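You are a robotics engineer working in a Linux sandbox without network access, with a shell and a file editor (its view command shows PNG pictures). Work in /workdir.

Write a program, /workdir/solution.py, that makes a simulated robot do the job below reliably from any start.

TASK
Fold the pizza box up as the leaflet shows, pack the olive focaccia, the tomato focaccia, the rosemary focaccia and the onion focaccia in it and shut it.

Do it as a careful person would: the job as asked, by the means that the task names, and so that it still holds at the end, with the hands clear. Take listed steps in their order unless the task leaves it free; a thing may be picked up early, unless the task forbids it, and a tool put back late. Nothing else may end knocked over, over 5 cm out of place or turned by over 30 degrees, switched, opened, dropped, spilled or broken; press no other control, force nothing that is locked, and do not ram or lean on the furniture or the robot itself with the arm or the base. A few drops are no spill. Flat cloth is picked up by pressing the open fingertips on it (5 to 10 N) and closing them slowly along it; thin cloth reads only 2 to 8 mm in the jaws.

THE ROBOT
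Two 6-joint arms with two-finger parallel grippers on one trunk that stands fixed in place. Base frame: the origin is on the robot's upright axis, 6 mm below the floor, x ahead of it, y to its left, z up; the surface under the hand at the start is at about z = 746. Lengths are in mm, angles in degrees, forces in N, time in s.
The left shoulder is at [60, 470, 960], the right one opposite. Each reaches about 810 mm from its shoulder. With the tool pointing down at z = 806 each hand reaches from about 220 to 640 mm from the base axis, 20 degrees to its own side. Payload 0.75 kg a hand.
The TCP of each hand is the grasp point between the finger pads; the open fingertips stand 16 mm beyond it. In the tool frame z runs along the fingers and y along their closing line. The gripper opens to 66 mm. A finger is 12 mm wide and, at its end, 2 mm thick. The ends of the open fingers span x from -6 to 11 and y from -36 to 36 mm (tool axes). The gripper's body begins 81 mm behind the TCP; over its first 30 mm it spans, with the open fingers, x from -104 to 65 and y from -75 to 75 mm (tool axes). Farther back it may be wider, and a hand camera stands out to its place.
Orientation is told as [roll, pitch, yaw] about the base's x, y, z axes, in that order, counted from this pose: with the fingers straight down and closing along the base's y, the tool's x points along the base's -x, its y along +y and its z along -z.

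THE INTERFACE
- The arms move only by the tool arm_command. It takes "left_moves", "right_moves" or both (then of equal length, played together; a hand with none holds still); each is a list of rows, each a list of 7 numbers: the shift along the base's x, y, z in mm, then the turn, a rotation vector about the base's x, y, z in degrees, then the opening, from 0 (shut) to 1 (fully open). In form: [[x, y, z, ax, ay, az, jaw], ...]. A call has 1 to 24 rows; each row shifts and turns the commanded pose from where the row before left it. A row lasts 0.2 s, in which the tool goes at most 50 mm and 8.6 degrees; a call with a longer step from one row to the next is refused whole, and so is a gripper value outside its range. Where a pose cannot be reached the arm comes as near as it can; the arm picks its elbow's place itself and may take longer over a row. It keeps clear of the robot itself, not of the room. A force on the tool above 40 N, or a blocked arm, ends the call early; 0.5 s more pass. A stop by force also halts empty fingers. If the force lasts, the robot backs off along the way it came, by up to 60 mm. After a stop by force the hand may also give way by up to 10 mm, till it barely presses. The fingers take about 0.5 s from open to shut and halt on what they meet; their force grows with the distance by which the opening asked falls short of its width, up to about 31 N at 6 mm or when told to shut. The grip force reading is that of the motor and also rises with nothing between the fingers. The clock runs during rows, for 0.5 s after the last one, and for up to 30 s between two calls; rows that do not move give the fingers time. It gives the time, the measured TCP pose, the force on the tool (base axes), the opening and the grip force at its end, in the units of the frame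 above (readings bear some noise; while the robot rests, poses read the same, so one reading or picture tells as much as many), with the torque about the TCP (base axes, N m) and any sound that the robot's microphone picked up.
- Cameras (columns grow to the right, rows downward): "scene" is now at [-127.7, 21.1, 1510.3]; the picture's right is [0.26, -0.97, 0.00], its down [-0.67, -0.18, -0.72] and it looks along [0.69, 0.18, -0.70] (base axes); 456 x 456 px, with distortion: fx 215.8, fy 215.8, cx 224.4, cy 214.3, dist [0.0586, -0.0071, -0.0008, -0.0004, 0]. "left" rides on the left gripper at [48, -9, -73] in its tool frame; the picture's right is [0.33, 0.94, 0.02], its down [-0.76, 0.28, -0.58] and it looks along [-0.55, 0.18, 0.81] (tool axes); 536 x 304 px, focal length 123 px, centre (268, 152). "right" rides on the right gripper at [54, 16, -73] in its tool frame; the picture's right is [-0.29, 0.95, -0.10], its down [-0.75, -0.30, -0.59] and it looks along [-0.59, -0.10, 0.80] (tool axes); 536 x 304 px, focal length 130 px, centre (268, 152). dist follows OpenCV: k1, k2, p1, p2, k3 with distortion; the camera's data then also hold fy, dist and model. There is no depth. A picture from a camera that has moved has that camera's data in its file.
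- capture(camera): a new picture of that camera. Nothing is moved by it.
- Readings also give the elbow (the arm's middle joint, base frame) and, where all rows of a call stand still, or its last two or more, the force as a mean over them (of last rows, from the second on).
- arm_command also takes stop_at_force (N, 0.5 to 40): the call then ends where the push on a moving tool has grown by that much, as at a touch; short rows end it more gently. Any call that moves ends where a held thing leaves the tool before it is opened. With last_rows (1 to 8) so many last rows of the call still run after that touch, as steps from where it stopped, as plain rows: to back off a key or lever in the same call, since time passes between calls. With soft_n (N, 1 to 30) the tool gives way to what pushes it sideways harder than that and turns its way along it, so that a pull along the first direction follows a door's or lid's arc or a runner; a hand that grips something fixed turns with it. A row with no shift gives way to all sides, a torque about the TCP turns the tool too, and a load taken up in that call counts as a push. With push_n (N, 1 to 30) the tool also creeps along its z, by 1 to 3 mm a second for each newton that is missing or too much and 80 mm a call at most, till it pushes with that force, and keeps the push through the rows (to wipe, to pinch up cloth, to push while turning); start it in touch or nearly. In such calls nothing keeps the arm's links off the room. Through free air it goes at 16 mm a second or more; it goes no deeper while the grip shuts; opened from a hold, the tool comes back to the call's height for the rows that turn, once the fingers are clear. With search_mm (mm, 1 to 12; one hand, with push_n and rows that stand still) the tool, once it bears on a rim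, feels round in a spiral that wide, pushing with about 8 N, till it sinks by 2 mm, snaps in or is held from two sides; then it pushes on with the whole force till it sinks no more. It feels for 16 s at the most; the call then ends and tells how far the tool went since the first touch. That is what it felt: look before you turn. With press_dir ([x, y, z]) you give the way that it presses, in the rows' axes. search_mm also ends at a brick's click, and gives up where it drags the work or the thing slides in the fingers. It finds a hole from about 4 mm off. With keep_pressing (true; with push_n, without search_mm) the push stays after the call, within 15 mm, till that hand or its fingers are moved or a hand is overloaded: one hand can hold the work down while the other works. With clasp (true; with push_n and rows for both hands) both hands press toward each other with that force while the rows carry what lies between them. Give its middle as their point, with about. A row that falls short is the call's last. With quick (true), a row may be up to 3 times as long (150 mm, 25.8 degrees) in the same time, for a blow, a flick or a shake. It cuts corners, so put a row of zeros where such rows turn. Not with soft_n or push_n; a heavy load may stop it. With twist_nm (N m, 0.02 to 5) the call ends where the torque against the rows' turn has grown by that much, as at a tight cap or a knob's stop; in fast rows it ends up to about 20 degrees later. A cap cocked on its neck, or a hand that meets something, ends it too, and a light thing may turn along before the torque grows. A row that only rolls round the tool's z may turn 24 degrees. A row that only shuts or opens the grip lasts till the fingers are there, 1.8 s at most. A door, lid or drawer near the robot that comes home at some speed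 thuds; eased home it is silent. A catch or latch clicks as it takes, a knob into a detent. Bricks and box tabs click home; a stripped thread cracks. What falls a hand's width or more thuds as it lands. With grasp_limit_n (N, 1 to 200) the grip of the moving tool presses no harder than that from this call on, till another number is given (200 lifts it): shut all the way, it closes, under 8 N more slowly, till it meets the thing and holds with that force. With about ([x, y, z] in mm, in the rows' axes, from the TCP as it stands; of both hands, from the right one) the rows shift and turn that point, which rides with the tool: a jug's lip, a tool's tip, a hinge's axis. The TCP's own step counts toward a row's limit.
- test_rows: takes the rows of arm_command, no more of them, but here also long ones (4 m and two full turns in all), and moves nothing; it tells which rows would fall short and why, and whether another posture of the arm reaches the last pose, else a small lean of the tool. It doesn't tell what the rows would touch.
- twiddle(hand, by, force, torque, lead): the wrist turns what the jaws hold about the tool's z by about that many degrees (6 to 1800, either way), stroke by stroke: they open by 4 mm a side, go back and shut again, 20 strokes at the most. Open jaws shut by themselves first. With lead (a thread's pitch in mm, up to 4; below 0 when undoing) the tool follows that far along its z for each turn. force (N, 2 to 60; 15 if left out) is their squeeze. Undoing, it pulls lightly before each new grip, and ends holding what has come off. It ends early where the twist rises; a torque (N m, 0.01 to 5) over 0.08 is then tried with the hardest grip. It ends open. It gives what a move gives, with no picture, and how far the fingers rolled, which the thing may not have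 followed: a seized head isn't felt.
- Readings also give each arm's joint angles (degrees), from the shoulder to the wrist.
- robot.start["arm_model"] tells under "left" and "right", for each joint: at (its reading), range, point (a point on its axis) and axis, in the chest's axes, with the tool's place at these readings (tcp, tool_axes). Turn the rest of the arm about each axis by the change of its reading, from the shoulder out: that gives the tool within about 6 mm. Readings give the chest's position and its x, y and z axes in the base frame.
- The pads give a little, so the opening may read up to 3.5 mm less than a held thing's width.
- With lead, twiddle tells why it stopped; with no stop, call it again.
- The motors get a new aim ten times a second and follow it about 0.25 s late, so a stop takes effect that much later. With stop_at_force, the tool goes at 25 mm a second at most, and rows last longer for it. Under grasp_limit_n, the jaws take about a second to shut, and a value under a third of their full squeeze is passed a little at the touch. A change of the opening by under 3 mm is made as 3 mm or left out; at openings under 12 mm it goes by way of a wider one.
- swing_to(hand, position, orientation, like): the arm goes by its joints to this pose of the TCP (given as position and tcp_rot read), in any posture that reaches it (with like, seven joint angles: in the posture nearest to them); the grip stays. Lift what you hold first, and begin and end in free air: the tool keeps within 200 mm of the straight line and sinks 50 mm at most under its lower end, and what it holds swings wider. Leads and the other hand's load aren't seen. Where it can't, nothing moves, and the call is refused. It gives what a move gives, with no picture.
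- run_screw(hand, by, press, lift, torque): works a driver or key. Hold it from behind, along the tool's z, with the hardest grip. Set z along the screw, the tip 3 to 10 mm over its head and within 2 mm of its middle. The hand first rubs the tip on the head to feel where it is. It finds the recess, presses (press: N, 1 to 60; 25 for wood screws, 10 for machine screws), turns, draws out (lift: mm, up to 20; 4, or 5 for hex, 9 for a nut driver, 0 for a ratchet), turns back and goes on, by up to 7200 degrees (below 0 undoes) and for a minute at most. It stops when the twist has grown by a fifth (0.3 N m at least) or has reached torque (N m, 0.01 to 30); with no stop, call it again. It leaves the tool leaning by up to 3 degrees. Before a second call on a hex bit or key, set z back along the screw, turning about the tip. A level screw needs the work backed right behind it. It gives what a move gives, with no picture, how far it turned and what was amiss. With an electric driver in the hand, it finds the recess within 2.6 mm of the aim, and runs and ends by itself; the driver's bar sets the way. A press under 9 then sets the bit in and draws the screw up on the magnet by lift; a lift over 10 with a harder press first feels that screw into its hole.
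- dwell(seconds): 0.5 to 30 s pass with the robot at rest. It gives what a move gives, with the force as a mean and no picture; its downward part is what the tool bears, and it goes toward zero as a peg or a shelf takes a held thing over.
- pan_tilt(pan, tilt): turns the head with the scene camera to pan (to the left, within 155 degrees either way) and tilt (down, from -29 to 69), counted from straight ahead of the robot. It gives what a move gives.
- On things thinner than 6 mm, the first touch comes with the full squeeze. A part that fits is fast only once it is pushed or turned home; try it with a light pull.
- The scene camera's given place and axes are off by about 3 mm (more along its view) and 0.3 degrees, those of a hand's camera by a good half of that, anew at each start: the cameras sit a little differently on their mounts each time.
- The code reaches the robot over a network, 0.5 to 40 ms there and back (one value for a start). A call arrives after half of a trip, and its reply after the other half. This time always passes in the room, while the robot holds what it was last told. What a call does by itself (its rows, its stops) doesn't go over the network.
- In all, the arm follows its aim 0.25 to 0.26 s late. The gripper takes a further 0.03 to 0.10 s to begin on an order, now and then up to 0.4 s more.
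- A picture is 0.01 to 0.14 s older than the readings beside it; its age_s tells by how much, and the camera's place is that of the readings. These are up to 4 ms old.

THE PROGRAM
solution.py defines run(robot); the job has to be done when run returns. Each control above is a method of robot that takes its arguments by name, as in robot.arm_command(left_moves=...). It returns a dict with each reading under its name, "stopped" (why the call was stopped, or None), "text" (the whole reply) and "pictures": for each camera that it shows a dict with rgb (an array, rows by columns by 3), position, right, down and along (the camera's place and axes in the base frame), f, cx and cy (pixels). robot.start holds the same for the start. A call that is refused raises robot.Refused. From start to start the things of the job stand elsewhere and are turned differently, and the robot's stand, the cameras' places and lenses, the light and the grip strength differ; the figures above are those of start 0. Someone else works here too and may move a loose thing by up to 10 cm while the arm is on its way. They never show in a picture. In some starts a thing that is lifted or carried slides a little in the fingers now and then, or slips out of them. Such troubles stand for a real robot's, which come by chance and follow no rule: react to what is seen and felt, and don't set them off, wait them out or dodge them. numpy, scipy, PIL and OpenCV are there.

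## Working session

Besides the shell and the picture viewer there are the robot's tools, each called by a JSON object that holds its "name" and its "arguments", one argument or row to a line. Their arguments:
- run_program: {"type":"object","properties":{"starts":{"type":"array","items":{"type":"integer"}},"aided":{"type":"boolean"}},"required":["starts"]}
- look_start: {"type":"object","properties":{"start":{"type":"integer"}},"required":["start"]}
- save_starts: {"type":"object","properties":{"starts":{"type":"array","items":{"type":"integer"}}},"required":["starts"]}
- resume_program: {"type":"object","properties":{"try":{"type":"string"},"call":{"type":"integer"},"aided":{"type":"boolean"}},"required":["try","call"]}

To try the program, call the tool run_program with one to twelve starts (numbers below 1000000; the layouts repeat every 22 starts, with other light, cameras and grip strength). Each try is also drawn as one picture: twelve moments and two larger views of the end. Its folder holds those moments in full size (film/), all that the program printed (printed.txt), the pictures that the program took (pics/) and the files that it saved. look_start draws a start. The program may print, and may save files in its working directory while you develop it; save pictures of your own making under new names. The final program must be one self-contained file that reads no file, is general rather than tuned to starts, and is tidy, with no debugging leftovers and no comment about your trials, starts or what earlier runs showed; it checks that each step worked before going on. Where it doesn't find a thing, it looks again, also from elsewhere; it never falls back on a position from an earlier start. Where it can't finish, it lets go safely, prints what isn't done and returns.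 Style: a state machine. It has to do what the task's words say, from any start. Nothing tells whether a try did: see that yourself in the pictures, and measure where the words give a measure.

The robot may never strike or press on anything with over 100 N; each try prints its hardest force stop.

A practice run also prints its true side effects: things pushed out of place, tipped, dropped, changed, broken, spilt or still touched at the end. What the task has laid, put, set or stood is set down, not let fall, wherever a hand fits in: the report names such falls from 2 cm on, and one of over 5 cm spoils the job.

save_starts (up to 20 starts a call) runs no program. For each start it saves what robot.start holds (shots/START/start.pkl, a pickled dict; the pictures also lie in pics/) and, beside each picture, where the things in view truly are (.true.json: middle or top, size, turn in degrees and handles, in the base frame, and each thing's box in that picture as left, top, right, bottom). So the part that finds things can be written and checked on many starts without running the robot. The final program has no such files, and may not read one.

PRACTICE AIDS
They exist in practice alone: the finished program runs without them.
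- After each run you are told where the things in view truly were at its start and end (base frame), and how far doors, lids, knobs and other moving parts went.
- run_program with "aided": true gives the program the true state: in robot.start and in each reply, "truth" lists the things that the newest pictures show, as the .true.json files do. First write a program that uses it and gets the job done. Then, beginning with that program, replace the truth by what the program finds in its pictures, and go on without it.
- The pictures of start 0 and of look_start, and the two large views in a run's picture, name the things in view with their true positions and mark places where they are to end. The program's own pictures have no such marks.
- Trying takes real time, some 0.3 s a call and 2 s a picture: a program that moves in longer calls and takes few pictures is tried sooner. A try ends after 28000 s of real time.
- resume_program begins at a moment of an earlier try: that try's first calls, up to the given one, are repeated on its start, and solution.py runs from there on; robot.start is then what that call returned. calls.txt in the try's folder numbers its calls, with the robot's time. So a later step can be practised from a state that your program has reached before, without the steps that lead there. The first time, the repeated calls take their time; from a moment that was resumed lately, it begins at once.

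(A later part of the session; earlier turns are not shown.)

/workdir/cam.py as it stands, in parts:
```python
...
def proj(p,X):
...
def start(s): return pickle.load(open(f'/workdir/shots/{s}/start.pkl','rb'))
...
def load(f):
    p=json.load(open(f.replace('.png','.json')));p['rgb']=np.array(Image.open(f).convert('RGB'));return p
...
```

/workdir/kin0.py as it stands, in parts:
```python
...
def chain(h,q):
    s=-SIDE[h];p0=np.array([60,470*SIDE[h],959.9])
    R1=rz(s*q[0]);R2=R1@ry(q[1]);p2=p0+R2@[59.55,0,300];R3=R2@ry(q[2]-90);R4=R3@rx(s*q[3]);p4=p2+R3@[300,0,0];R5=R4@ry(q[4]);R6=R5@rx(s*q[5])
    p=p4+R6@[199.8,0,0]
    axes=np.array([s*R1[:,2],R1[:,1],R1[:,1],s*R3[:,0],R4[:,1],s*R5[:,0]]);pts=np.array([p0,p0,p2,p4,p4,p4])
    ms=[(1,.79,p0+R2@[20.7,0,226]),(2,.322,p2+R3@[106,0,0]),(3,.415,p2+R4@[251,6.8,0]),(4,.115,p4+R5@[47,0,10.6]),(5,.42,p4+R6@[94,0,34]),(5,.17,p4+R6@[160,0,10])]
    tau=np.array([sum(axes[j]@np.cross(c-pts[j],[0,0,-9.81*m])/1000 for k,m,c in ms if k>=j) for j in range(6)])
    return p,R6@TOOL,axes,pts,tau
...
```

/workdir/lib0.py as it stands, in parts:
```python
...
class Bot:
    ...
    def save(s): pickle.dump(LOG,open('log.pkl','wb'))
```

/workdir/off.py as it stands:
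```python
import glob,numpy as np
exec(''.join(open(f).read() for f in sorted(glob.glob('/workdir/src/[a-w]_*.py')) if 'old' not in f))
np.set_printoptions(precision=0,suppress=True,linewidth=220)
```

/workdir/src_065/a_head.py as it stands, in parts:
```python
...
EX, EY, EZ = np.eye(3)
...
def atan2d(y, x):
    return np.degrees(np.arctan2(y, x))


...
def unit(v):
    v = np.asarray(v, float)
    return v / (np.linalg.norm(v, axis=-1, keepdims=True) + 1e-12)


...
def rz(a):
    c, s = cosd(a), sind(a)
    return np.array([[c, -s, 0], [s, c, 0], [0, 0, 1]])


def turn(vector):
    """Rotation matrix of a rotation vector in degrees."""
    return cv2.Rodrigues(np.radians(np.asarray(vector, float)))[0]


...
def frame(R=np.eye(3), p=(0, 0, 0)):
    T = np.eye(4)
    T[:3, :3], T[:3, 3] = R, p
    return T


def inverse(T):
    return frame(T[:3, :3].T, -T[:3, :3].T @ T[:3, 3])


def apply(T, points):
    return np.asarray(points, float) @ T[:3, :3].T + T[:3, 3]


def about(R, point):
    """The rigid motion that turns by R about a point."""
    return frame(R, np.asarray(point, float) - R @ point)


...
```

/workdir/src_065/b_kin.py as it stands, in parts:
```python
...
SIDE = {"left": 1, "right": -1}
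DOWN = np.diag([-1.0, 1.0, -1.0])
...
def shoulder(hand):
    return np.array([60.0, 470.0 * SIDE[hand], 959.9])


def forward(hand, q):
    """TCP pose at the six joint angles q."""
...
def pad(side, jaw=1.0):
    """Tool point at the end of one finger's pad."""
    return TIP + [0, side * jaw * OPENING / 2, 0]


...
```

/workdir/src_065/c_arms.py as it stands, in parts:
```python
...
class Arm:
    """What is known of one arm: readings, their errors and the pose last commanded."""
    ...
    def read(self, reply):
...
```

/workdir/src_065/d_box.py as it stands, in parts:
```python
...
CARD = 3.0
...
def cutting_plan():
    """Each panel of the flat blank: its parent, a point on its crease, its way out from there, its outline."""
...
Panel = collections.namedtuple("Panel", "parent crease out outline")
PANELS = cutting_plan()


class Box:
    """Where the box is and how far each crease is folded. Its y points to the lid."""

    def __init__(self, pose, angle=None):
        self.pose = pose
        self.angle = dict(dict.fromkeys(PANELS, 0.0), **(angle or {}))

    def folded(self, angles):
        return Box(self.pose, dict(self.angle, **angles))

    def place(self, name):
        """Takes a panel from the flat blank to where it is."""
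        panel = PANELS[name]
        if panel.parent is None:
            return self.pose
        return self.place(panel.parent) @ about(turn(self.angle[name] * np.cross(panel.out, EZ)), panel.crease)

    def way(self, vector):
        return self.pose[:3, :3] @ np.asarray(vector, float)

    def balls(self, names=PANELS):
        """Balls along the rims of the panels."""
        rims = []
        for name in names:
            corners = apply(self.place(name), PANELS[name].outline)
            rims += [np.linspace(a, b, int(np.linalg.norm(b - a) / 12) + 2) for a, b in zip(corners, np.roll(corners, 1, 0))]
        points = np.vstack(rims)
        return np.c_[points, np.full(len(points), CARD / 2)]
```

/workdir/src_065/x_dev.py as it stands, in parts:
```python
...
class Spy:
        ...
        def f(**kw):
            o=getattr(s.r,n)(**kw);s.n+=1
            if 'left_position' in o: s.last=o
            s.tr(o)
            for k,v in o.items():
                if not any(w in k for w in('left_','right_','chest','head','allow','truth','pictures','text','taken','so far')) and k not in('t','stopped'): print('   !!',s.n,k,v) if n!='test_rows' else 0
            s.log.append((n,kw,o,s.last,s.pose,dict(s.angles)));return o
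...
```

```bash
cd /workdir && cat > /tmp/c.py <<'E'
import sys;sys.path.insert(0,'/workdir')
from cam import *
ims=[]
for s in range(22):
    st=start(s)
    ims.append(cv2.resize(st['pictures']['left']['rgb'][::-1,::-1],(335,190),interpolation=cv2.INTER_AREA))
for s in (5,20): ims.append(cv2.resize(start(s)['pictures']['right']['rgb'][::-1,::-1],(335,190),interpolation=cv2.INTER_AREA))
Image.fromarray(np.vstack([np.hstack(ims[i:i+4]) for i in range(0,24,4)])).save('/workdir/pics/m.png')
st=start(3);print({k:(v if k not in('pictures','text','arm_model') else '') for k,v in st.items()});print({k:v for k,v in st['pictures']['left'].items() if k!='rgb'});print(start(7)['chest position'],start(7)['chest axes'])
E
python3 /tmp/c.py
```

```text
{'stopped': None, 'text': '', 't': 0.0, 'left_position': [322.1, 146.0, 1006.8], 'left_tcp_rot': [0.9, 0.7, -0.1], 'left_force': [0.7, -0.2, 0.6], 'left_torque': [0.0, 0.01, -0.01], 'left_grip_width': 66.0, 'left_grip_force': 0.0, 'left_joint angles': [51.0, 12.5, 0.0, 83.9, 0.0, 84.8, 50.8], 'left_elbow': [137.1, 374.0, 1240.1], 'right_position': [360.9, -209.5, 1056.0], 'right_tcp_rot': [-0.7, 0.8, 0.3], 'right_force': [-0.1, -0.3, -0.2], 'right_torque': [0.01, 0.0, 0.0], 'right_grip_width': 66.0, 'right_grip_force': 0.1, 'right_joint angles': [40.9, 8.2, 0.0, 80.4, 0.0, 92.5, 40.6], 'right_elbow': [137.0, -403.0, 1248.0], 'chest position': [-0.0, -0.0, 960.0], 'chest axes': [[1.0, 0.0002, 0.0], [-0.0002, 1.0, 0.0], [0.0, 0.0, 1.0]], 'head pan, tilt': [8.6, 60.2], 'pictures': '', 'arm_model': ''}
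{'position': array([ 276.4,  127. , 1081. ]), 'right': array([-0.213 ,  0.9764,  0.0365]), 'down': array([0.7572, 0.1413, 0.6378]), 'along': array([ 0.6175,  0.1635, -0.7694]), 'f': 147.0, 'cx': 268.0, 'cy': 152.0, 'age_s': 0.05}
[-0.1, 0.0, 960.1] [[1.0, 0.0, 0.0], [0.0, 1.0, 0.0], [0.0, 0.0, 1.0]]
```

View /workdir/pics/m.png

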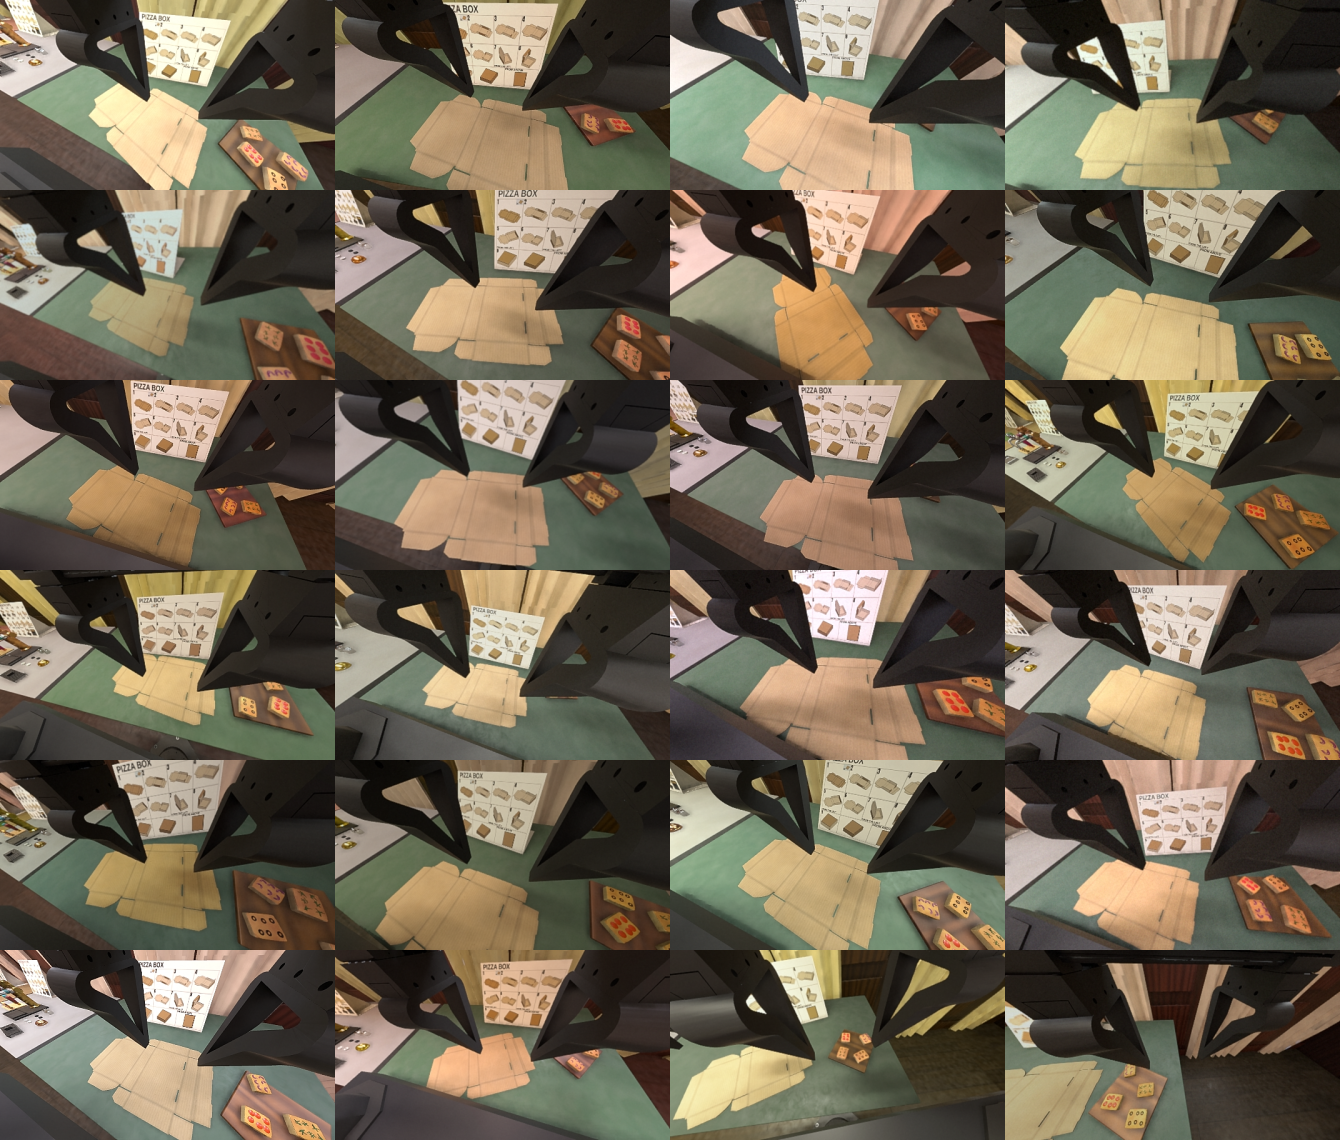

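```bash
cd /workdir && cat > /tmp/c.py <<'E'
import sys;sys.path.insert(0,'/workdir')
from cam import *
exec(open('/workdir/off.py').read());np.set_printoptions(precision=2)
TP=pickle.load(open('/workdir/true_poses.pkl','rb'))
def col(p,X):
    uv=proj(p,X).round().astype(int);H,W=p['rgb'].shape[:2];ok=(uv[:,0]>0)&(uv[:,0]<W)&(uv[:,1]>0)&(uv[:,1]<H)&((X-p['position'])@p['along']>20)
    c=p['rgb'][uv[ok,1],uv[ok,0]].astype(float)+4;c=c[c[:,1]>62]
    if len(c)<12: return np.full(3,np.nan)
    return np.median(np.c_[np.log(c[:,0]/c[:,1]),np.log(c[:,2]/c[:,1]),c[:,1]],0)
g=np.array([(x,y,0) for x in range(-90,91,15) for y in range(-170,280,15)]);t=np.array([(x,y,0) for x in(-170,-160,160,165) for y in range(-170,280,15)]+[(x,y,0) for x in range(-140,141,15) for y in(-200,340)])
rows={c:[] for c in('scene','left','right')};M={h:[] for h in SIDE}
for s in range(22):
    c,y=TP[s];B=frame(rz(np.degrees(y)),c);st=start(s)
    for k in rows: p=st['pictures'][k];rows[k].append(np.r_[col(p,apply(B,t)),col(p,apply(B,g))])
    for h in SIDE:
        T=frame(Rotation.from_euler('xyz',st[h+'_tcp_rot'],degrees=True).as_matrix()@DOWN,st[h+'_position']);p=st['pictures'][h];M[h].append(np.r_[apply(inverse(T),p['position']),T[:3,:3].T@p['along'],T[:3,:3].T@p['right'],p['f'],'dist' in p])
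for k,r in rows.items():
    r=np.array(r);r=np.c_[r,r[:,3:5]-r[:,:2],r[:,5]/r[:,2]];print(k);print(np.nanpercentile(r,[0,10,50,90,100],axis=0))
for h in M: print(h,np.min(M[h],0),np.max(M[h],0))
print(np.percentile([np.r_[start(s)['pictures']['scene']['position'],start(s)['pictures']['scene']['f'],start(s)['head pan, tilt']] for s in range(22)],[0,100],axis=0))
for s in(5,20):
  L=pickle.load(open(f'/workdir/runs/066_start{s}/log.pkl','rb'));c,y=TP[s];B=frame(rz(np.degrees(y)),c)
  for h in SIDE:
    r=np.array([np.r_[col(l[2]['pictures'][h],apply(B,t)),col(l[2]['pictures'][h],apply(B,g))] for l in L if l[0]=='capture' and l[1]['camera']==h]);print(s,h,*np.nanpercentile(r,[0,50,100],axis=0))
E
python3 /tmp/c.py
```

```text
scene
[[ -0.15  -0.27  77.     0.02  -0.47 118.5    0.08  -0.31   1.29]
 [ -0.14  -0.24  93.55   0.14  -0.43 144.2    0.19  -0.26   1.32]
 [ -0.07  -0.17 105.25   0.21  -0.33 171.     0.27  -0.15   1.53]
 [  0.04  -0.09 136.45   0.28  -0.22 201.1    0.32  -0.06   1.77]
 [  0.09  -0.04 140.5    0.34  -0.2  246.     0.34  -0.05   1.86]]
left
[[ -0.19  -0.29  90.     0.08  -0.51 139.     0.03  -0.33   1.04]
 [ -0.18  -0.26 106.55   0.1   -0.44 143.65   0.2   -0.24   1.18]
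 [ -0.12  -0.19 126.     0.19  -0.29 174.75   0.29  -0.11   1.41]
 [  0.02  -0.12 148.4    0.27  -0.23 202.     0.35  -0.04   1.63]
 [  0.19  -0.09 166.     0.3   -0.2  233.     0.39   0.     1.85]]
right
[[ -0.18  -0.34 114.     0.    -0.54 144.    -0.13  -0.35   0.95]
 [ -0.16  -0.27 124.2    0.03  -0.37 168.     0.03  -0.24   1.04]
 [ -0.07  -0.21 154.     0.17  -0.31 195.5    0.21  -0.07   1.32]
 [  0.05  -0.14 220.85   0.26  -0.2  242.9    0.33  -0.     1.57]
 [  0.25  -0.09 256.5    0.32  -0.15 258.     0.34   0.05   1.66]]
left [ 43.94 -17.92 -75.55  -0.64   0.08   0.76   0.18   0.93  -0.09 118.2    0.  ] [ 55.55  -7.57 -69.72  -0.5    0.23   0.85   0.37   0.98   0.09 148.2    0.  ]
right [ 43.96   8.35 -74.39  -0.64  -0.21   0.75  -0.35   0.94  -0.1  121.7    0.  ] [ 53.27  20.99 -68.25  -0.51  -0.08   0.85  -0.16   0.99   0.08 149.5    0.  ]
[[-142.4  -21.7 1487.6  165.9  -16.2   42.3]
 [-123.7   21.1 1513.   223.3   14.9   61.7]]
5 left [ -0.07  -0.22  88.     0.19  -0.31 144.  ] [ -0.06  -0.18 104.75   0.2   -0.3  164.25] [  0.04  -0.16 116.     0.2   -0.28 193.  ]
5 right [ -0.1   -0.25 102.     0.11  -0.36 171.  ] [ -0.1   -0.22 118.5    0.12  -0.35 193.  ] [ -0.06  -0.2  131.5    0.12  -0.35 206.  ]
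20 left [ -0.14  -0.19 126.     0.13  -0.21 171.  ] [ -0.13  -0.09 137.     0.14  -0.2  188.  ] [  0.13  -0.08 178.     0.15  -0.2  215.  ]
20 right [ -0.14  -0.31  99.     0.11  -0.34 140.  ] [ -0.12  -0.18 111.     0.14  -0.33 154.75] [  0.13  -0.17 147.5    0.14  -0.31 171.  ]
```

```bash
cd /workdir && cat > src/e_sight.py <<'E'
# ---------------------------------------------------------------- seeing

CELL = 4.0
GRID = np.stack(np.meshgrid(np.arange(60, 860, CELL), np.arange(-620, 780, CELL), [0.0], indexing="ij"), -1)[:, :, 0]
WORKTOP = GRID[42:128:3, 80:268:3].reshape(-1, 3)


def cell_of(points):
    """Index into GRID of the cells under the points."""
    ij = np.rint((np.asarray(points)[..., :2] - GRID[0, 0, :2]) / CELL).astype(int)
    return tuple(np.moveaxis(np.clip(ij, 0, np.array(GRID.shape[:2]) - 1), -1, 0))


def nudged(v):
    """The small motion given by a shift and a rotation vector."""
    return frame(turn(v[3:6]), v[:3])


class Shot:
    """A picture and its camera. The warmth of a pixel is 0 on the table and 1 or more on card."""

    def __init__(self, camera, picture, arm, table):
        self.camera, self.rgb = camera, picture["rgb"].astype(np.float32)
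        self.told = self.pose = frame(np.array([picture[k] for k in ("right", "down", "along")]).T, picture["position"])
        self.focal = np.array([picture["f"], picture.get("fy", picture["f"])])
        self.centre = np.array([picture["cx"], picture["cy"]])
        self.dist = picture.get("dist", np.zeros(5))
        if arm:
            self.q, self.mount = arm.q, inverse(arm.reading) @ self.told
            self.pose = arm.pose @ self.mount
        red, green, blue = cv2.split(cv2.GaussianBlur(self.rgb, (0, 0), 0.6) + 4)
        tint = np.log(red / green) + np.clip(red - 235, 0, 20) / 160
        uv = self.project(WORKTOP + table * EZ)
        uv = uv[self.inside(uv)] if self.inside(uv).sum() > 60 else self.centre * (1 + np.mgrid[-1:1:30j, -1:1:30j].reshape(2, -1).T)
        light = self.sample(green, uv)
        self.lit = (red > 0.36 * np.percentile(light, 80)).astype(np.float32)
        tints = self.sample(cv2.blur(tint, (5, 5)), uv)[self.sample(self.lit, uv) > 0.9]
        self.warmth = (tint - (np.percentile(tints, 12) if len(tints) else 0)) / 0.22
        self.red = red

    def project(self, points, pose=None):
        local = apply(inverse(self.pose if pose is None else pose), points)
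        x, y = np.moveaxis(np.clip(local[..., :2] / np.maximum(local[..., 2:], 1.0), -30, 30), -1, 0)
        k1, k2, p1, p2, k3 = self.dist
        r2 = np.minimum(x * x + y * y, 3.5)
        radial = 1 + r2 * (k1 + r2 * (k2 + r2 * k3))
        return self.centre + self.focal * np.stack([x * radial + 2 * p1 * x * y + p2 * (r2 + 2 * x * x),
                                                    y * radial + 2 * p2 * x * y + p1 * (r2 + 2 * y * y)], -1)

    def inside(self, uv, margin=2):
        return ((uv >= margin) & (uv < np.array(self.red.shape[::-1]) - 1 - margin)).all(-1)

    def sample(self, image, uv):
        return map_coordinates(image, [uv[..., 1], uv[..., 0]], order=1)

    def cardness(self):
        """1 on card, -1 on the table and 0 on the dark robot."""
        return np.clip(2.5 * self.warmth - 1.25, -1, 1) * self.lit

    def from_above(self, image, height):
        """The image laid out on the level plane at a height, cell by cell of GRID."""
        return self.sample(image, self.project(GRID + height * EZ))

    def cover(self, box):
        """The pixels that the box covers."""
        mask = np.zeros(self.red.shape, np.float32)
        for name, T in box.places().items():
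            for face in (-CARD / 2, CARD / 2):
                cv2.fillPoly(mask, [np.int32(16 * self.project(apply(T, PANELS[name].outline + face * EZ)))], 1.0, shift=4)
        return mask

    def rims(self, box):
        """The points of the box's rims that are in sight: their panels, flat places, pixels and outward normals."""
        T, eye = np.array(list(box.places().values())), self.pose[:3, 3]
        uv, ahead, beyond, above = (self.project(carry(T, RIM_PANEL, RIM + step))
                                    for step in (0, np.cross(EZ, RIM_OUT), RIM_OUT, EZ))
        normal = unit((ahead - uv)[:, ::-1] * [1, -1])
        normal *= np.sign(((beyond - uv) * normal).sum(1, keepdims=True))
        flat = RIM + CARD / 2 * np.sign(((above - uv) * normal).sum(1, keepdims=True)) * EZ
        points = carry(T, RIM_PANEL, flat)
        uv = self.project(points)
        seen = self.inside(uv) & ((points - eye) @ self.pose[:3, 2] > 25)
        for number, back in enumerate(map(inverse, T)):
            a, b = apply(back, eye), apply(back, points)
            crossing = a + (b - a) * a[2] / (a[2] - b[:, 2:] + 1e-9)
            seen &= ~((np.sign(a[2]) * b[:, 2] < -2) & (panel_at(crossing) == number))
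        return RIM_PANEL[seen], flat[seen], uv[seen], normal[seen]

    def outline(self, box, window):
        """Finds the edges between card and table within a window of pixels round the box's expected outline."""
        panel, flat, uv, normal = self.rims(box)
        cover = self.cover(box)
        outer = sum(self.sample(cover, uv + d * normal) for d in (2.2, 3.5)) < 0.3
        panel, flat, uv, normal = panel[outer], flat[outer], uv[outer], normal[outer]
        steps = np.arange(-window - 2.5, window + 2.6, 0.25)
        red, warmth, lit = (self.sample(image, uv[:, None] + steps[:, None] * normal[:, None])
                            for image in (self.red, self.warmth, self.lit))
        change = np.clip(warmth[:, :-20] - warmth[:, 20:] - 0.3, 0, 0.3) * (warmth[:, 20:] < 0.55) * (lit[:, :-20] * lit[:, 20:] > 0.9)
        strength = change * (np.abs(red[:, 8:-12] - red[:, 12:-8]) + 12 * (warmth[:, 8:-12] - warmth[:, 12:-8]))
        found = strength.max(1, initial=0) > 1.5
        target = uv + steps[10:-10][strength.argmax(1)][:, None] * normal
        return panel[found], flat[found], target[found], normal[found]


def adjust(model, spread, shots, windows):
    """Fits the parameters of a model, which gives a box and camera poses, to the edges in the shots.

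    The parameters start at 0 and are expected within their spread. Also returns the edge points matched in each shot."""
    x = np.zeros(len(spread))
    for window in windows:
        box, poses = model(x)
        for shot, pose in zip(shots, poses):
            shot.pose = pose
        edges = [shot.outline(box, window / (2 if shot.camera == "scene" else 1)) for shot in shots]

        def misses(x):
            box, poses = model(x)
            T = np.array(list(box.places().values()))
            return [((shot.project(carry(T, panel, flat), pose) - target) * normal).sum(1)
                    for shot, pose, (panel, flat, target, normal) in zip(shots, poses, edges)]

        miss = np.concatenate(misses(x))
        slope = np.array([np.concatenate(misses(x + 0.01 * d)) - miss for d in np.diag(spread)]).T / 0.01
        step = np.zeros(len(x))
        for scale in np.geomspace(window, window / 6, 6):
            weight = 0.8 / (1 + ((miss + slope @ step) / scale) ** 2) ** 2 / max(1, window / 4)
            step = -np.linalg.solve(slope.T @ (weight[:, None] * slope) + np.eye(len(x)), slope.T @ (weight * miss) + x / spread)
        x = x + step * spread
    for shot, pose in zip(shots, model(x)[1]):
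        shot.pose = pose
    return x, misses(x)


def search_table(shot, box, yaws):
    """The place on the table where a box of this shape best explains a shot, and how well, up to 1."""
    level = box.pose[2, 3]
    cardness, half, found = shot.from_above(shot.cardness(), level), 100, []
    padded = np.pad(cardness, half)
    for yaw in yaws:
        i, j = cell_of(box.pose[:3, 3])
        shadow = shot.from_above(shot.cover(Box(frame(rz(yaw), GRID[i, j] + level * EZ), box.angle)), level)
        shadow = np.pad(shadow, half)[i:i + 2 * half + 1, j:j + 2 * half + 1]
        ring = cv2.dilate(shadow, np.ones((11, 11))) - shadow
        score = cv2.matchTemplate(padded, shadow / shadow.sum() - ring / ring.sum(), cv2.TM_CCORR) / 2
        found.append((score.max(), frame(rz(yaw), GRID.reshape(-1, 3)[score.argmax()] + level * EZ)))
    score, pose = max(found, key=lambda f: f[0])
    return Box(pose, box.angle), score


E
python3 - <<'E'
s=open('/workdir/src/d_box.py').read()
s=s.replace('''PANELS = cutting_plan()
''','''PANELS = cutting_plan()


def rim_points():
    """Points along the panels' outlines: their panel numbers, places in the flat blank and ways out."""
    found = []
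    for number, panel in enumerate(PANELS.values()):
        corners = panel.outline
        winding = np.sign(np.cross(corners, np.roll(corners, -1, 0))[:, 2].sum())
        for a, b in zip(corners, np.roll(corners, -1, 0)):
            length = np.linalg.norm(b - a)
            found += [(number, a + along * unit(b - a), winding * np.cross(unit(b - a), EZ))
                      for along in np.linspace(3.5, length - 3.5, int(length / 6))]
    return map(np.array, zip(*found))


def panel_chart():
    chart = np.full((700, 700), -1, np.int16)
    for number, panel in enumerate(PANELS.values()):
        cv2.fillPoly(chart, [np.int32(np.rint(panel.outline[:, :2] + 350))], number)
    return chart


RIM_PANEL, RIM, RIM_OUT = rim_points()
PANEL_CHART = panel_chart()


def panel_at(points):
    """Numbers of the panels at points of the flat blank, -1 off it."""
    column, row = np.clip(np.rint(points[:, :2] + 350), 0, 699).astype(int).T
    return PANEL_CHART[row, column]


def carry(places, panels, points):
    """Takes points of the flat blank along with their panels."""
    return np.einsum("nij,nj->ni", places[panels, :3, :3], points) + places[panels, :3, 3]
''')
a=s.index('    def place(self');b=s.index('    def way(')
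s=s[:a]+'''    def places(self):
        """For each panel, the motion that takes it from the flat blank to where it is."""
        places = {None: self.pose}
        for name, panel in PANELS.items():
            places[name] = places[panel.parent] @ hinge(name, float(self.angle[name]))
        del places[None]
        return places

    def place(self, name):
        return self.places()[name]

'''+s[b:]
s=s.replace('''class Box:''','''@functools.lru_cache(4096)
def hinge(name, angle):
    panel = PANELS[name]
    return about(turn(angle * np.cross(panel.out, EZ)), panel.crease)


class Box:''')
a=s.index('    def balls(')
s=s[:a]+'''    def balls(self):
        """Balls along the rims of the panels."""
        points = carry(np.array(list(self.places().values())), RIM_PANEL[::2], RIM[::2])
        return np.c_[points, np.full(len(points), CARD / 2)]


'''
open('/workdir/src/d_box.py','w').write(s)
E
cat > /tmp/c.py <<'E'
import sys,time;sys.path.insert(0,'/workdir')
from cam import *
exec(open('/workdir/off.py').read());np.set_printoptions(precision=1)
TP=pickle.load(open('/workdir/true_poses.pkl','rb'))
for s in range(22):
    c,y=TP[s];t=time.time();sh=Shot('scene',start(s)['pictures']['scene'],None,741)
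    b,sc=search_table(sh,Box(frame(p=[380,120,742.5])),range(-90,91,4))
    m=lambda x:(Box(b.pose@frame(rz(x[2]),[*x[:2],0])),[sh.told])
    x,ms=adjust(m,np.array([10,10,3.]),[sh],[10,6,4,3]);B=m(x)[0].pose
    print(s,round(sc,2),b.pose[:3,3]-c,B[:2,3]-c[:2],round(atan2d(B[1,0],B[0,0])-np.degrees(y),1),len(ms[0]),np.median(abs(ms[0])).round(2),round(time.time()-t,1))
E
python3 /tmp/c.py
```

```text
Traceback (most recent call last):
  File "/tmp/c.py", line 6, in <module>
    c,y=TP[s];t=time.time();sh=Shot('scene',start(s)['pictures']['scene'],None,741)
                               ~~~~^^^^^^^^^^^^^^^^^^^^^^^^^^^^^^^^^^^^^^^^^^^^^^^^
  File "<string>", line 521, in __init__
  File "<string>", line 538, in inside
AttributeError: 'Shot' object has no attribute 'red'
```

```bash
cd /workdir && sed -i 's/self.red.shape\[::-1\]/self.rgb.shape[1::-1]/' src/e_sight.py && python3 /tmp/c.py
```

```text
0 0.64 [ 5.7 -1.1 -5.5] [ 1.4 -1. ] 0.2 201 0.49 0.7
1 0.68 [11.5 -2.2  2.5] [4.6 0. ] -0.0 158 0.26 0.5
2 0.69 [ 6.8  5.  10.5] [-5.   4.3] -0.3 179 0.28 0.5
3 0.75 [-0.6  4.5  6.5] [-2.5  3.2] 0.2 210 0.47 0.5
4 0.68 [-3.4  0.7 -3.5] [-0.   5.5] 0.6 184 0.24 0.5
5 0.86 [-0.9 -3.9 -3.5] [ 1.2 -1.6] 0.0 236 0.24 0.5
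6 0.66 [ 1.1 -4.   8.5] [-4.9 -3.7] -0.2 164 0.22 0.5
7 0.67 [ 9.8 -1.9 -6.5] [-2.6 -2.5] 0.4 162 0.25 0.5
8 0.6 [-3.  -2.5  4.5] [-8.7 -5.3] 0.4 147 0.27 0.5
9 0.62 [3.7 1.9 7.5] [-5.4  0.1] -0.1 159 0.24 0.5
10 0.69 [5.1 3.  1.5] [3.5 2.6] -0.5 202 0.32 0.5
11 0.71 [-1.1 -5.2  6.5] [-3.4 -4.5] 0.0 189 0.26 0.5
12 0.64 [ 1.8  0.8 -4.5] [5.9 4.1] 0.3 180 0.25 0.5
13 0.63 [14.5  4.1 -3.5] [10.   3.4] 0.6 214 0.49 0.5
14 0.45 [17.9  5.8 -8.5] [8.6 8.4] -0.6 124 0.27 0.5
15 0.55 [380.6 -12.7  -2.5] [394.4  -6.4] -1.9 106 0.58 0.5
16 0.64 [10.1  4.6 -7.5] [10.2  3.6] 0.7 198 0.53 0.5
17 0.56 [ 5.2 -0.7  9.5] [-4.   0.1] -0.4 125 0.25 0.5
18 0.75 [ 1.9 -4.7  2.5] [ 0.7 -3.3] 0.1 189 0.25 0.5
19 0.6 [13.1 10.6 -6.5] [7.4 7.6] -0.2 157 0.25 0.5
20 0.76 [0.5 4.4 5.5] [2.7 3.5] -0.1 200 0.25 0.5
21 0.61 [14.1 -0.4 -7.5] [6.5 1.6] -0.3 159 0.25 0.5
```

```bash
cd /workdir && python3 - <<'E'
s=open('src/e_sight.py').read()
a=s.index('        red, green, blue =');b=s.index('    def project(')
s=s[:a]+'''        self.red, green, blue = cv2.split(cv2.GaussianBlur(self.rgb, (0, 0), 0.6) + 4)
        redness, blueness = np.log(self.red / green) + np.clip(self.red - 235, 0, 20) / 160, np.log(blue / green)
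        uv = self.project(WORKTOP + table * EZ)
        uv = uv[self.inside(uv)] if self.inside(uv).sum() > 60 else self.centre * (1 + np.mgrid[-1:1:30j, -1:1:30j].reshape(2, -1).T)
        self.lit = np.float32(self.red > 0.36 * np.percentile(self.sample(green, uv), 80))
        reds, blues, lit = (self.sample(cv2.blur(image, (5, 5)), uv) for image in (redness, blueness, self.lit))
        cloth = np.argsort(reds - lit)[int(0.04 * lit.sum()):int(0.2 * lit.sum()) + 1]
        redness, blueness = redness - np.median(reds[cloth]), blueness - np.median(blues[cloth])
        self.warmth = (redness - 0.7 * np.maximum(blueness, 0)) / 0.22
        self.pale = np.clip(cv2.blur(blueness, (3, 3)) / 0.06 - 0.8, 0, 1)

'''+s[b:]
s=s.replace("-1, 1) * self.lit\n","-1, 1) * self.lit * (1 - self.pale)\n").replace("0 on the dark robot","0 on dark or grey things")
open('src/e_sight.py','w').write(s)
E
python3 /tmp/c.py | cut -c1-40 | paste - - - ; cat > /tmp/d.py <<'E'
import sys,time;sys.path.insert(0,'/workdir')
from cam import *
exec(open('/workdir/off.py').read());ims=[]
for s in range(22):
    sh=Shot('scene',start(s)['pictures']['scene'],None,741)
    a=np.dstack([sh.from_above(sh.rgb[...,k],741) for k in range(3)]);c=sh.from_above(sh.cardness(),741)
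    b=255*np.dstack([c.clip(0,1),(-c).clip(0,1),sh.from_above(sh.pale*sh.lit,741)])
    ims.append(cv2.resize(np.vstack([b[30:],a[30:]])[::-1,::-1].astype('uint8'),None,fx=.72,fy=.72,interpolation=cv2.INTER_AREA))
ims+=[ims[0]*0]*2
Image.fromarray(np.vstack([np.hstack(ims[i:i+6]) for i in range(0,24,6)])).save('/workdir/pics/m.png')
E
python3 /tmp/d.py
```

```text
0 0.67 [ 1.7 -1.1 -5.5] [ 1.  -1.2] 0.1 	1 0.71 [15.5 -2.2  2.5] [4.9 0.2] -0.1 1	2 0.75 [-1.2  5.  10.5] [-4.9  4.3] -0.3
3 0.78 [-0.6  4.5  6.5] [-2.5  3.1] 0.1 	4 0.71 [-3.4  0.7 -3.5] [0.  5.5] 0.6 18	5 0.86 [-0.9 -3.9 -3.5] [ 1.2 -1.6] 0.0 
6 0.68 [ 1.1 -4.   8.5] [-4.8 -3.7] -0.2	7 0.7 [ 9.8 -1.9 -6.5] [-2.5 -2.4] 0.4 1	8 0.66 [ 1.  -2.5  4.5] [-8.6 -5.2] 0.5 
9 0.72 [3.7 1.9 7.5] [-4.   0.4] -0.1 20	10 0.71 [5.1 3.  1.5] [3.  2.9] -0.3 228	11 0.76 [-1.1 -5.2  6.5] [-2.8 -4.6] 0.2
12 0.66 [ 1.8  0.8 -4.5] [5.9 4.2] 0.4 1	13 0.65 [14.5  4.1 -3.5] [10.   3.6] 0.7	14 0.57 [17.9  5.8 -8.5] [10.6  8.5] -0.
15 0.58 [12.6  3.3 -2.5] [5.8 8. ] 0.2 1	16 0.64 [10.1  4.6 -7.5] [10.2  3.9] 0.7	17 0.61 [ 5.2 -0.7  9.5] [-3.9  0.6] -0.
18 0.79 [ 1.9 -4.7  2.5] [ 1.1 -3.3] 0.2	19 0.67 [13.1 10.6 -6.5] [7.5 7.7] -0.1 	20 0.78 [0.5 4.4 5.5] [2.7 3.5] -0.1 200
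21 0.65 [14.1 -0.4 -7.5] [6.5 1.5] -0.3 		
```

View /workdir/pics/m.png

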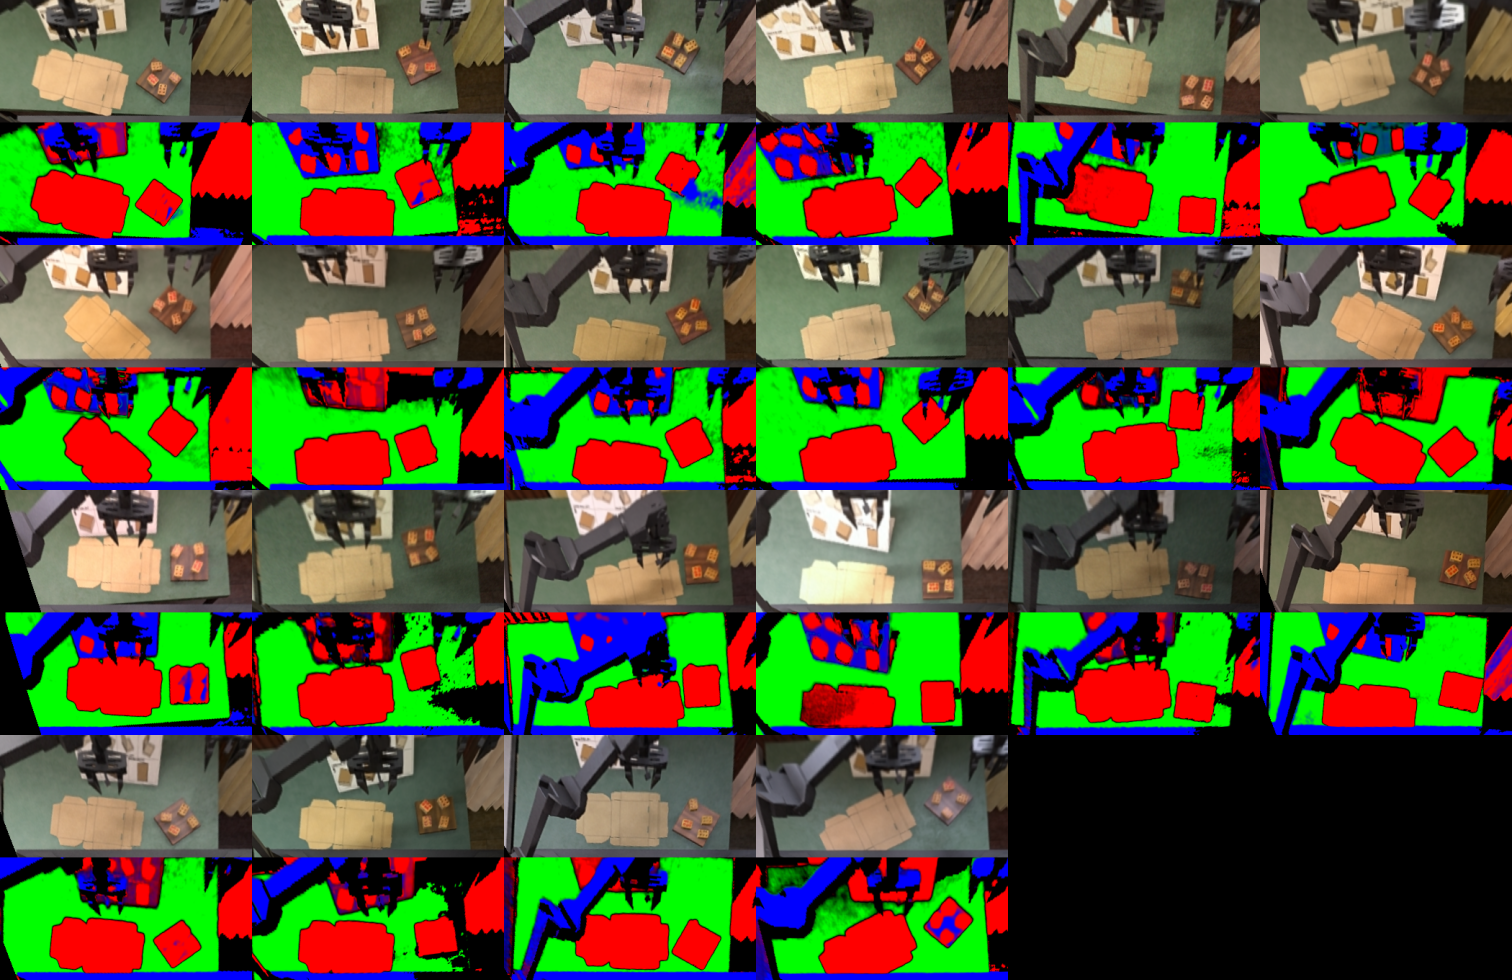

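```bash
cd /workdir && sed -i 's/self.lit = np.float32(self.red > 0.36 \*/self.lit = np.float32(np.maximum(self.red, green) > 0.34 */' src/e_sight.py && cat > cal3.py <<'E'
import sys,time;from cam import *
import kin0
exec(open('/workdir/off.py').read());np.set_printoptions(precision=2)
TP=pickle.load(open('/workdir/true_poses.pkl','rb'))
for s in(20,5,16):
    L=pickle.load(open(f'runs/066_start{s}/log.pkl','rb'));c,y=TP[s]
    shots=[Shot(l[1]['camera'],l[2]['pictures'][l[1]['camera']],Arm(l[1]['camera'],l[3]) if l[1]['camera']!='scene' else None,741) for l in L if l[0]=='capture'][2:]
    for sh in shots[1:]: sh.tau=kin0.chain(sh.camera,sh.q)[4]
    b,sc=search_table(shots[0],Box(frame(p=[380,120,742.5])),range(-90,91,4))
    for name,sp in dict(off=[2]*6+[1.7]*3+[.2]*3+[1e-4]*18,flex=[2]*6+[1.7]*3+[.2]*3+[1]*6+[1e-4]*12,back=[2]*6+[1.7]*3+[.2]*3+[1]*12+[1e-4]*6,base=[2]*6+[1.7]*3+[.2]*3+[1]*12+[3]*3+[.5]*3).items():
        def model(x):
            P=[shots[0].told@nudged(x[4:10])]
            for sh in shots[1:]:
                v=x[10:].reshape(2,-1)[int(sh.camera=='right')]
                P.append(frame(p=v[24:27])@about(turn(v[27:30]),shoulder(sh.camera))@forward(sh.camera,sh.q+v[:6]+v[12:18]*sh.tau+v[18:24]*np.tanh(sh.tau/.02)*[0,0,0,1,0,1])@sh.mount@nudged(v[6:12]))
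            return Box(b.pose@frame(rz(x[3]),x[:3])),P
        t=time.time();x,ms=adjust(model,np.r_[10,10,7,3,3,3,5,.3,.3,.3,sp,sp],shots,[22,14,8,5,3,2]);B=model(x)[0].pose
        print(s,name,B[:3,3]-c,round(atan2d(B[1,0],B[0,0])-np.degrees(y),1),x[4:10],np.percentile([np.median(abs(m)) for m in ms],[10,50,90]),round(time.time()-t))
        for v in x[10:].reshape(2,-1): print('    ',v[np.array(sp)>.01])
E
python3 cal3.py
```

```text
20 off [-1.88  4.11 -0.52] 0.7 [ 0.02  2.16  0.95 -0.3  -0.03 -0.32] [0.25 0.26 0.5 ] 6
     [ 0.36  0.27  0.16 -2.89  0.97  0.57  0.42 -0.1   0.5  -0.07  0.14  0.08]
     [ 0.55  0.24 -0.1   0.5  -1.43 -4.56 -1.87  3.   -2.02  0.08 -0.01 -0.04]
20 flex [-1.62  4.66 -0.88] 0.7 [-0.14  2.19  1.17 -0.29 -0.05 -0.33] [0.25 0.27 0.5 ] 5
     [ 0.32  0.2  -0.07 -2.94  0.96  0.58  0.53 -0.22  1.11 -0.06  0.11  0.06  0.   -0.    0.11  0.28 -0.01  0.26]
     [ 0.56  0.5  -0.15  0.5  -1.39 -4.58 -1.84  3.13 -2.33  0.09 -0.02 -0.05  0.   -0.01 -0.06 -0.11 -0.08 -0.45]
20 back [-1.73  4.68 -0.59] 0.7 [-0.11  2.13  1.   -0.29 -0.05 -0.35] [0.24 0.26 0.5 ] 5
     [ 0.32  0.14 -0.03 -2.93  0.92  0.56  0.53 -0.03  1.1  -0.04  0.11  0.07  0.   -0.    0.12  0.44 -0.08 -0.14  0.    0.    0.   -0.06  0.    0.09]
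     [ 0.57  0.5  -0.15  0.5  -1.38 -4.57 -1.74  3.23 -2.42  0.09 -0.03 -0.06  0.   -0.01 -0.05 -0.05 -0.13 -0.08  0.    0.    0.   -0.02  0.   -0.05]
20 base [0.79 3.63 2.05] 0.5 [ 0.01  1.08  1.11 -0.14 -0.02 -0.25] [0.24 0.26 0.47] 5
     [ 0.45 -0.1   0.4  -2.88  0.98  0.48  0.54  0.63  0.85  0.05  0.09  0.04  0.    0.01  0.02  0.25  0.02 -0.02  0.    0.    0.   -0.01  0.    0.07  1.71 -0.85 -1.14  0.07 -0.52 -0.03]
     [ 0.34  0.47 -0.08  0.52 -1.42 -4.53 -1.91  2.95 -2.66  0.05 -0.02 -0.04  0.   -0.01 -0.07 -0.21 -0.15 -0.17  0.    0.    0.   -0.02  0.   -0.03 -0.8   0.85  2.77 -0.2  -0.24  0.02]
5 off [0.09 2.98 1.17] 0.6 [-0.41  0.19 -4.21  0.11 -0.23 -0.09] [0.25 0.26 0.48] 5
     [-0.08 -0.09  0.13 -1.05  0.41 -2.51  0.98 -0.23  0.35 -0.03 -0.14 -0.08]
     [ 0.18  0.28 -0.73  0.62 -0.77 -2.87 -0.92 -0.75 -3.38 -0.36  0.07  0.01]
5 flex [-0.04  3.38  2.54] 0.6 [-0.52 -0.   -4.76  0.13 -0.26 -0.09] [0.25 0.26 0.47] 5
     [-0.15 -0.53  0.49 -1.03  0.5  -2.55  0.77  0.1   0.41  0.   -0.11 -0.06  0.    0.03 -0.08  0.01  0.12 -0.44]
     [ 0.2   0.19 -0.64  0.62 -0.73 -2.86 -0.74 -0.56 -3.38 -0.3   0.05 -0.    0.    0.   -0.03 -0.27 -0.17 -0.19]
5 back [0.06 3.34 2.28] 0.6 [-0.5   0.02 -4.71  0.13 -0.25 -0.09] [0.25 0.26 0.44] 5
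     [-0.15 -0.44  0.46 -1.03  0.5  -2.55  0.72 -0.14  0.39 -0.03 -0.11 -0.06  0.    0.02 -0.08 -0.03  0.11  0.19  0.    0.    0.    0.01  0.   -0.1 ]
     [ 0.19  0.24 -0.69  0.61 -0.73 -2.85 -0.8  -0.63 -3.35 -0.31  0.06  0.01  0.    0.   -0.02 -0.32 -0.16  0.03  0.    0.    0.    0.02  0.   -0.03]
5 base [1.17 2.16 1.92] 0.5 [-0.3  -0.16 -4.    0.16 -0.2  -0.05] [0.24 0.26 0.45] 5
     [-0.14 -0.51  0.48 -1.04  0.49 -2.59  0.76  0.2   0.37  0.   -0.11 -0.06  0.    0.03 -0.07  0.    0.13  0.1   0.    0.    0.    0.01  0.   -0.1   1.41 -1.42 -0.51  0.   -0.01  0.01]
     [ 0.04  0.21 -0.55  0.62 -0.73 -2.83 -1.17 -0.16 -3.51 -0.28  0.12  0.05  0.    0.01 -0.03 -0.26 -0.16  0.18  0.    0.    0.    0.02  0.   -0.07 -0.97  0.49 -1.76  0.08 -0.23  0.01]
16 off [-4.44  1.27  1.42] 0.1 [ 0.38  2.37  0.43 -0.41  0.13  0.14] [0.24 0.26 0.46] 5
     [ 0.21 -0.13 -0.06 -0.9   1.96 -0.    1.62  1.23  1.65 -0.17 -0.01 -0.04]
     [-1.13 -0.37  0.41  3.46  1.11  1.35 -1.52  1.72 -3.56  0.12  0.16  0.15]
16 flex [-4.71  1.19  1.54] 0.1 [ 0.44  2.36  0.09 -0.41  0.13  0.13] [0.24 0.25 0.32] 5
     [ 0.23 -0.12 -0.22 -0.92  1.98  0.01  1.72  1.18  1.7  -0.18 -0.04 -0.07  0.   -0.01  0.06  0.18 -0.01 -0.1 ]
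     [-1.11 -0.37  0.34  3.47  1.14  1.36 -1.5   2.07 -3.93  0.17  0.13  0.13  0.    0.    0.03 -0.05 -0.27 -0.02]
16 back [-4.59  1.15  1.3 ] 0.1 [ 0.46  2.41  0.12 -0.41  0.14  0.14] [0.24 0.26 0.46] 5
     [ 0.22 -0.12 -0.15 -0.9   1.96  0.    1.7   1.11  1.87 -0.17 -0.03 -0.06  0.   -0.01  0.03 -0.01  0.05  0.09  0.    0.    0.    0.05  0.   -0.04]
     [-1.11 -0.38  0.43  3.48  1.12  1.34 -1.53  2.03 -3.88  0.19  0.14  0.14  0.    0.   -0.01 -0.24 -0.22 -0.08  0.    0.    0.    0.08  0.    0.05]
16 base [-4.1   1.68  1.41] 0.3 [ 0.3   2.33  0.57 -0.4   0.11  0.11] [0.23 0.25 0.36] 5
     [ 0.13  0.06 -0.28 -0.91  2.02  0.    1.42  1.75  1.47 -0.09  0.03 -0.01  0.   -0.01  0.04  0.01 -0.07  0.15  0.    0.    0.    0.02  0.   -0.04  0.29  1.6  -1.   -0.28  0.08 -0.01]
     [-0.84 -0.32  0.41  3.49  1.13  1.38 -1.66  1.83 -3.87  0.16  0.15  0.15  0.    0.   -0.04 -0.23 -0.22 -0.07  0.    0.    0.    0.04  0.    0.01  2.38 -0.99  1.21 -0.13  0.05 -0.05]
```

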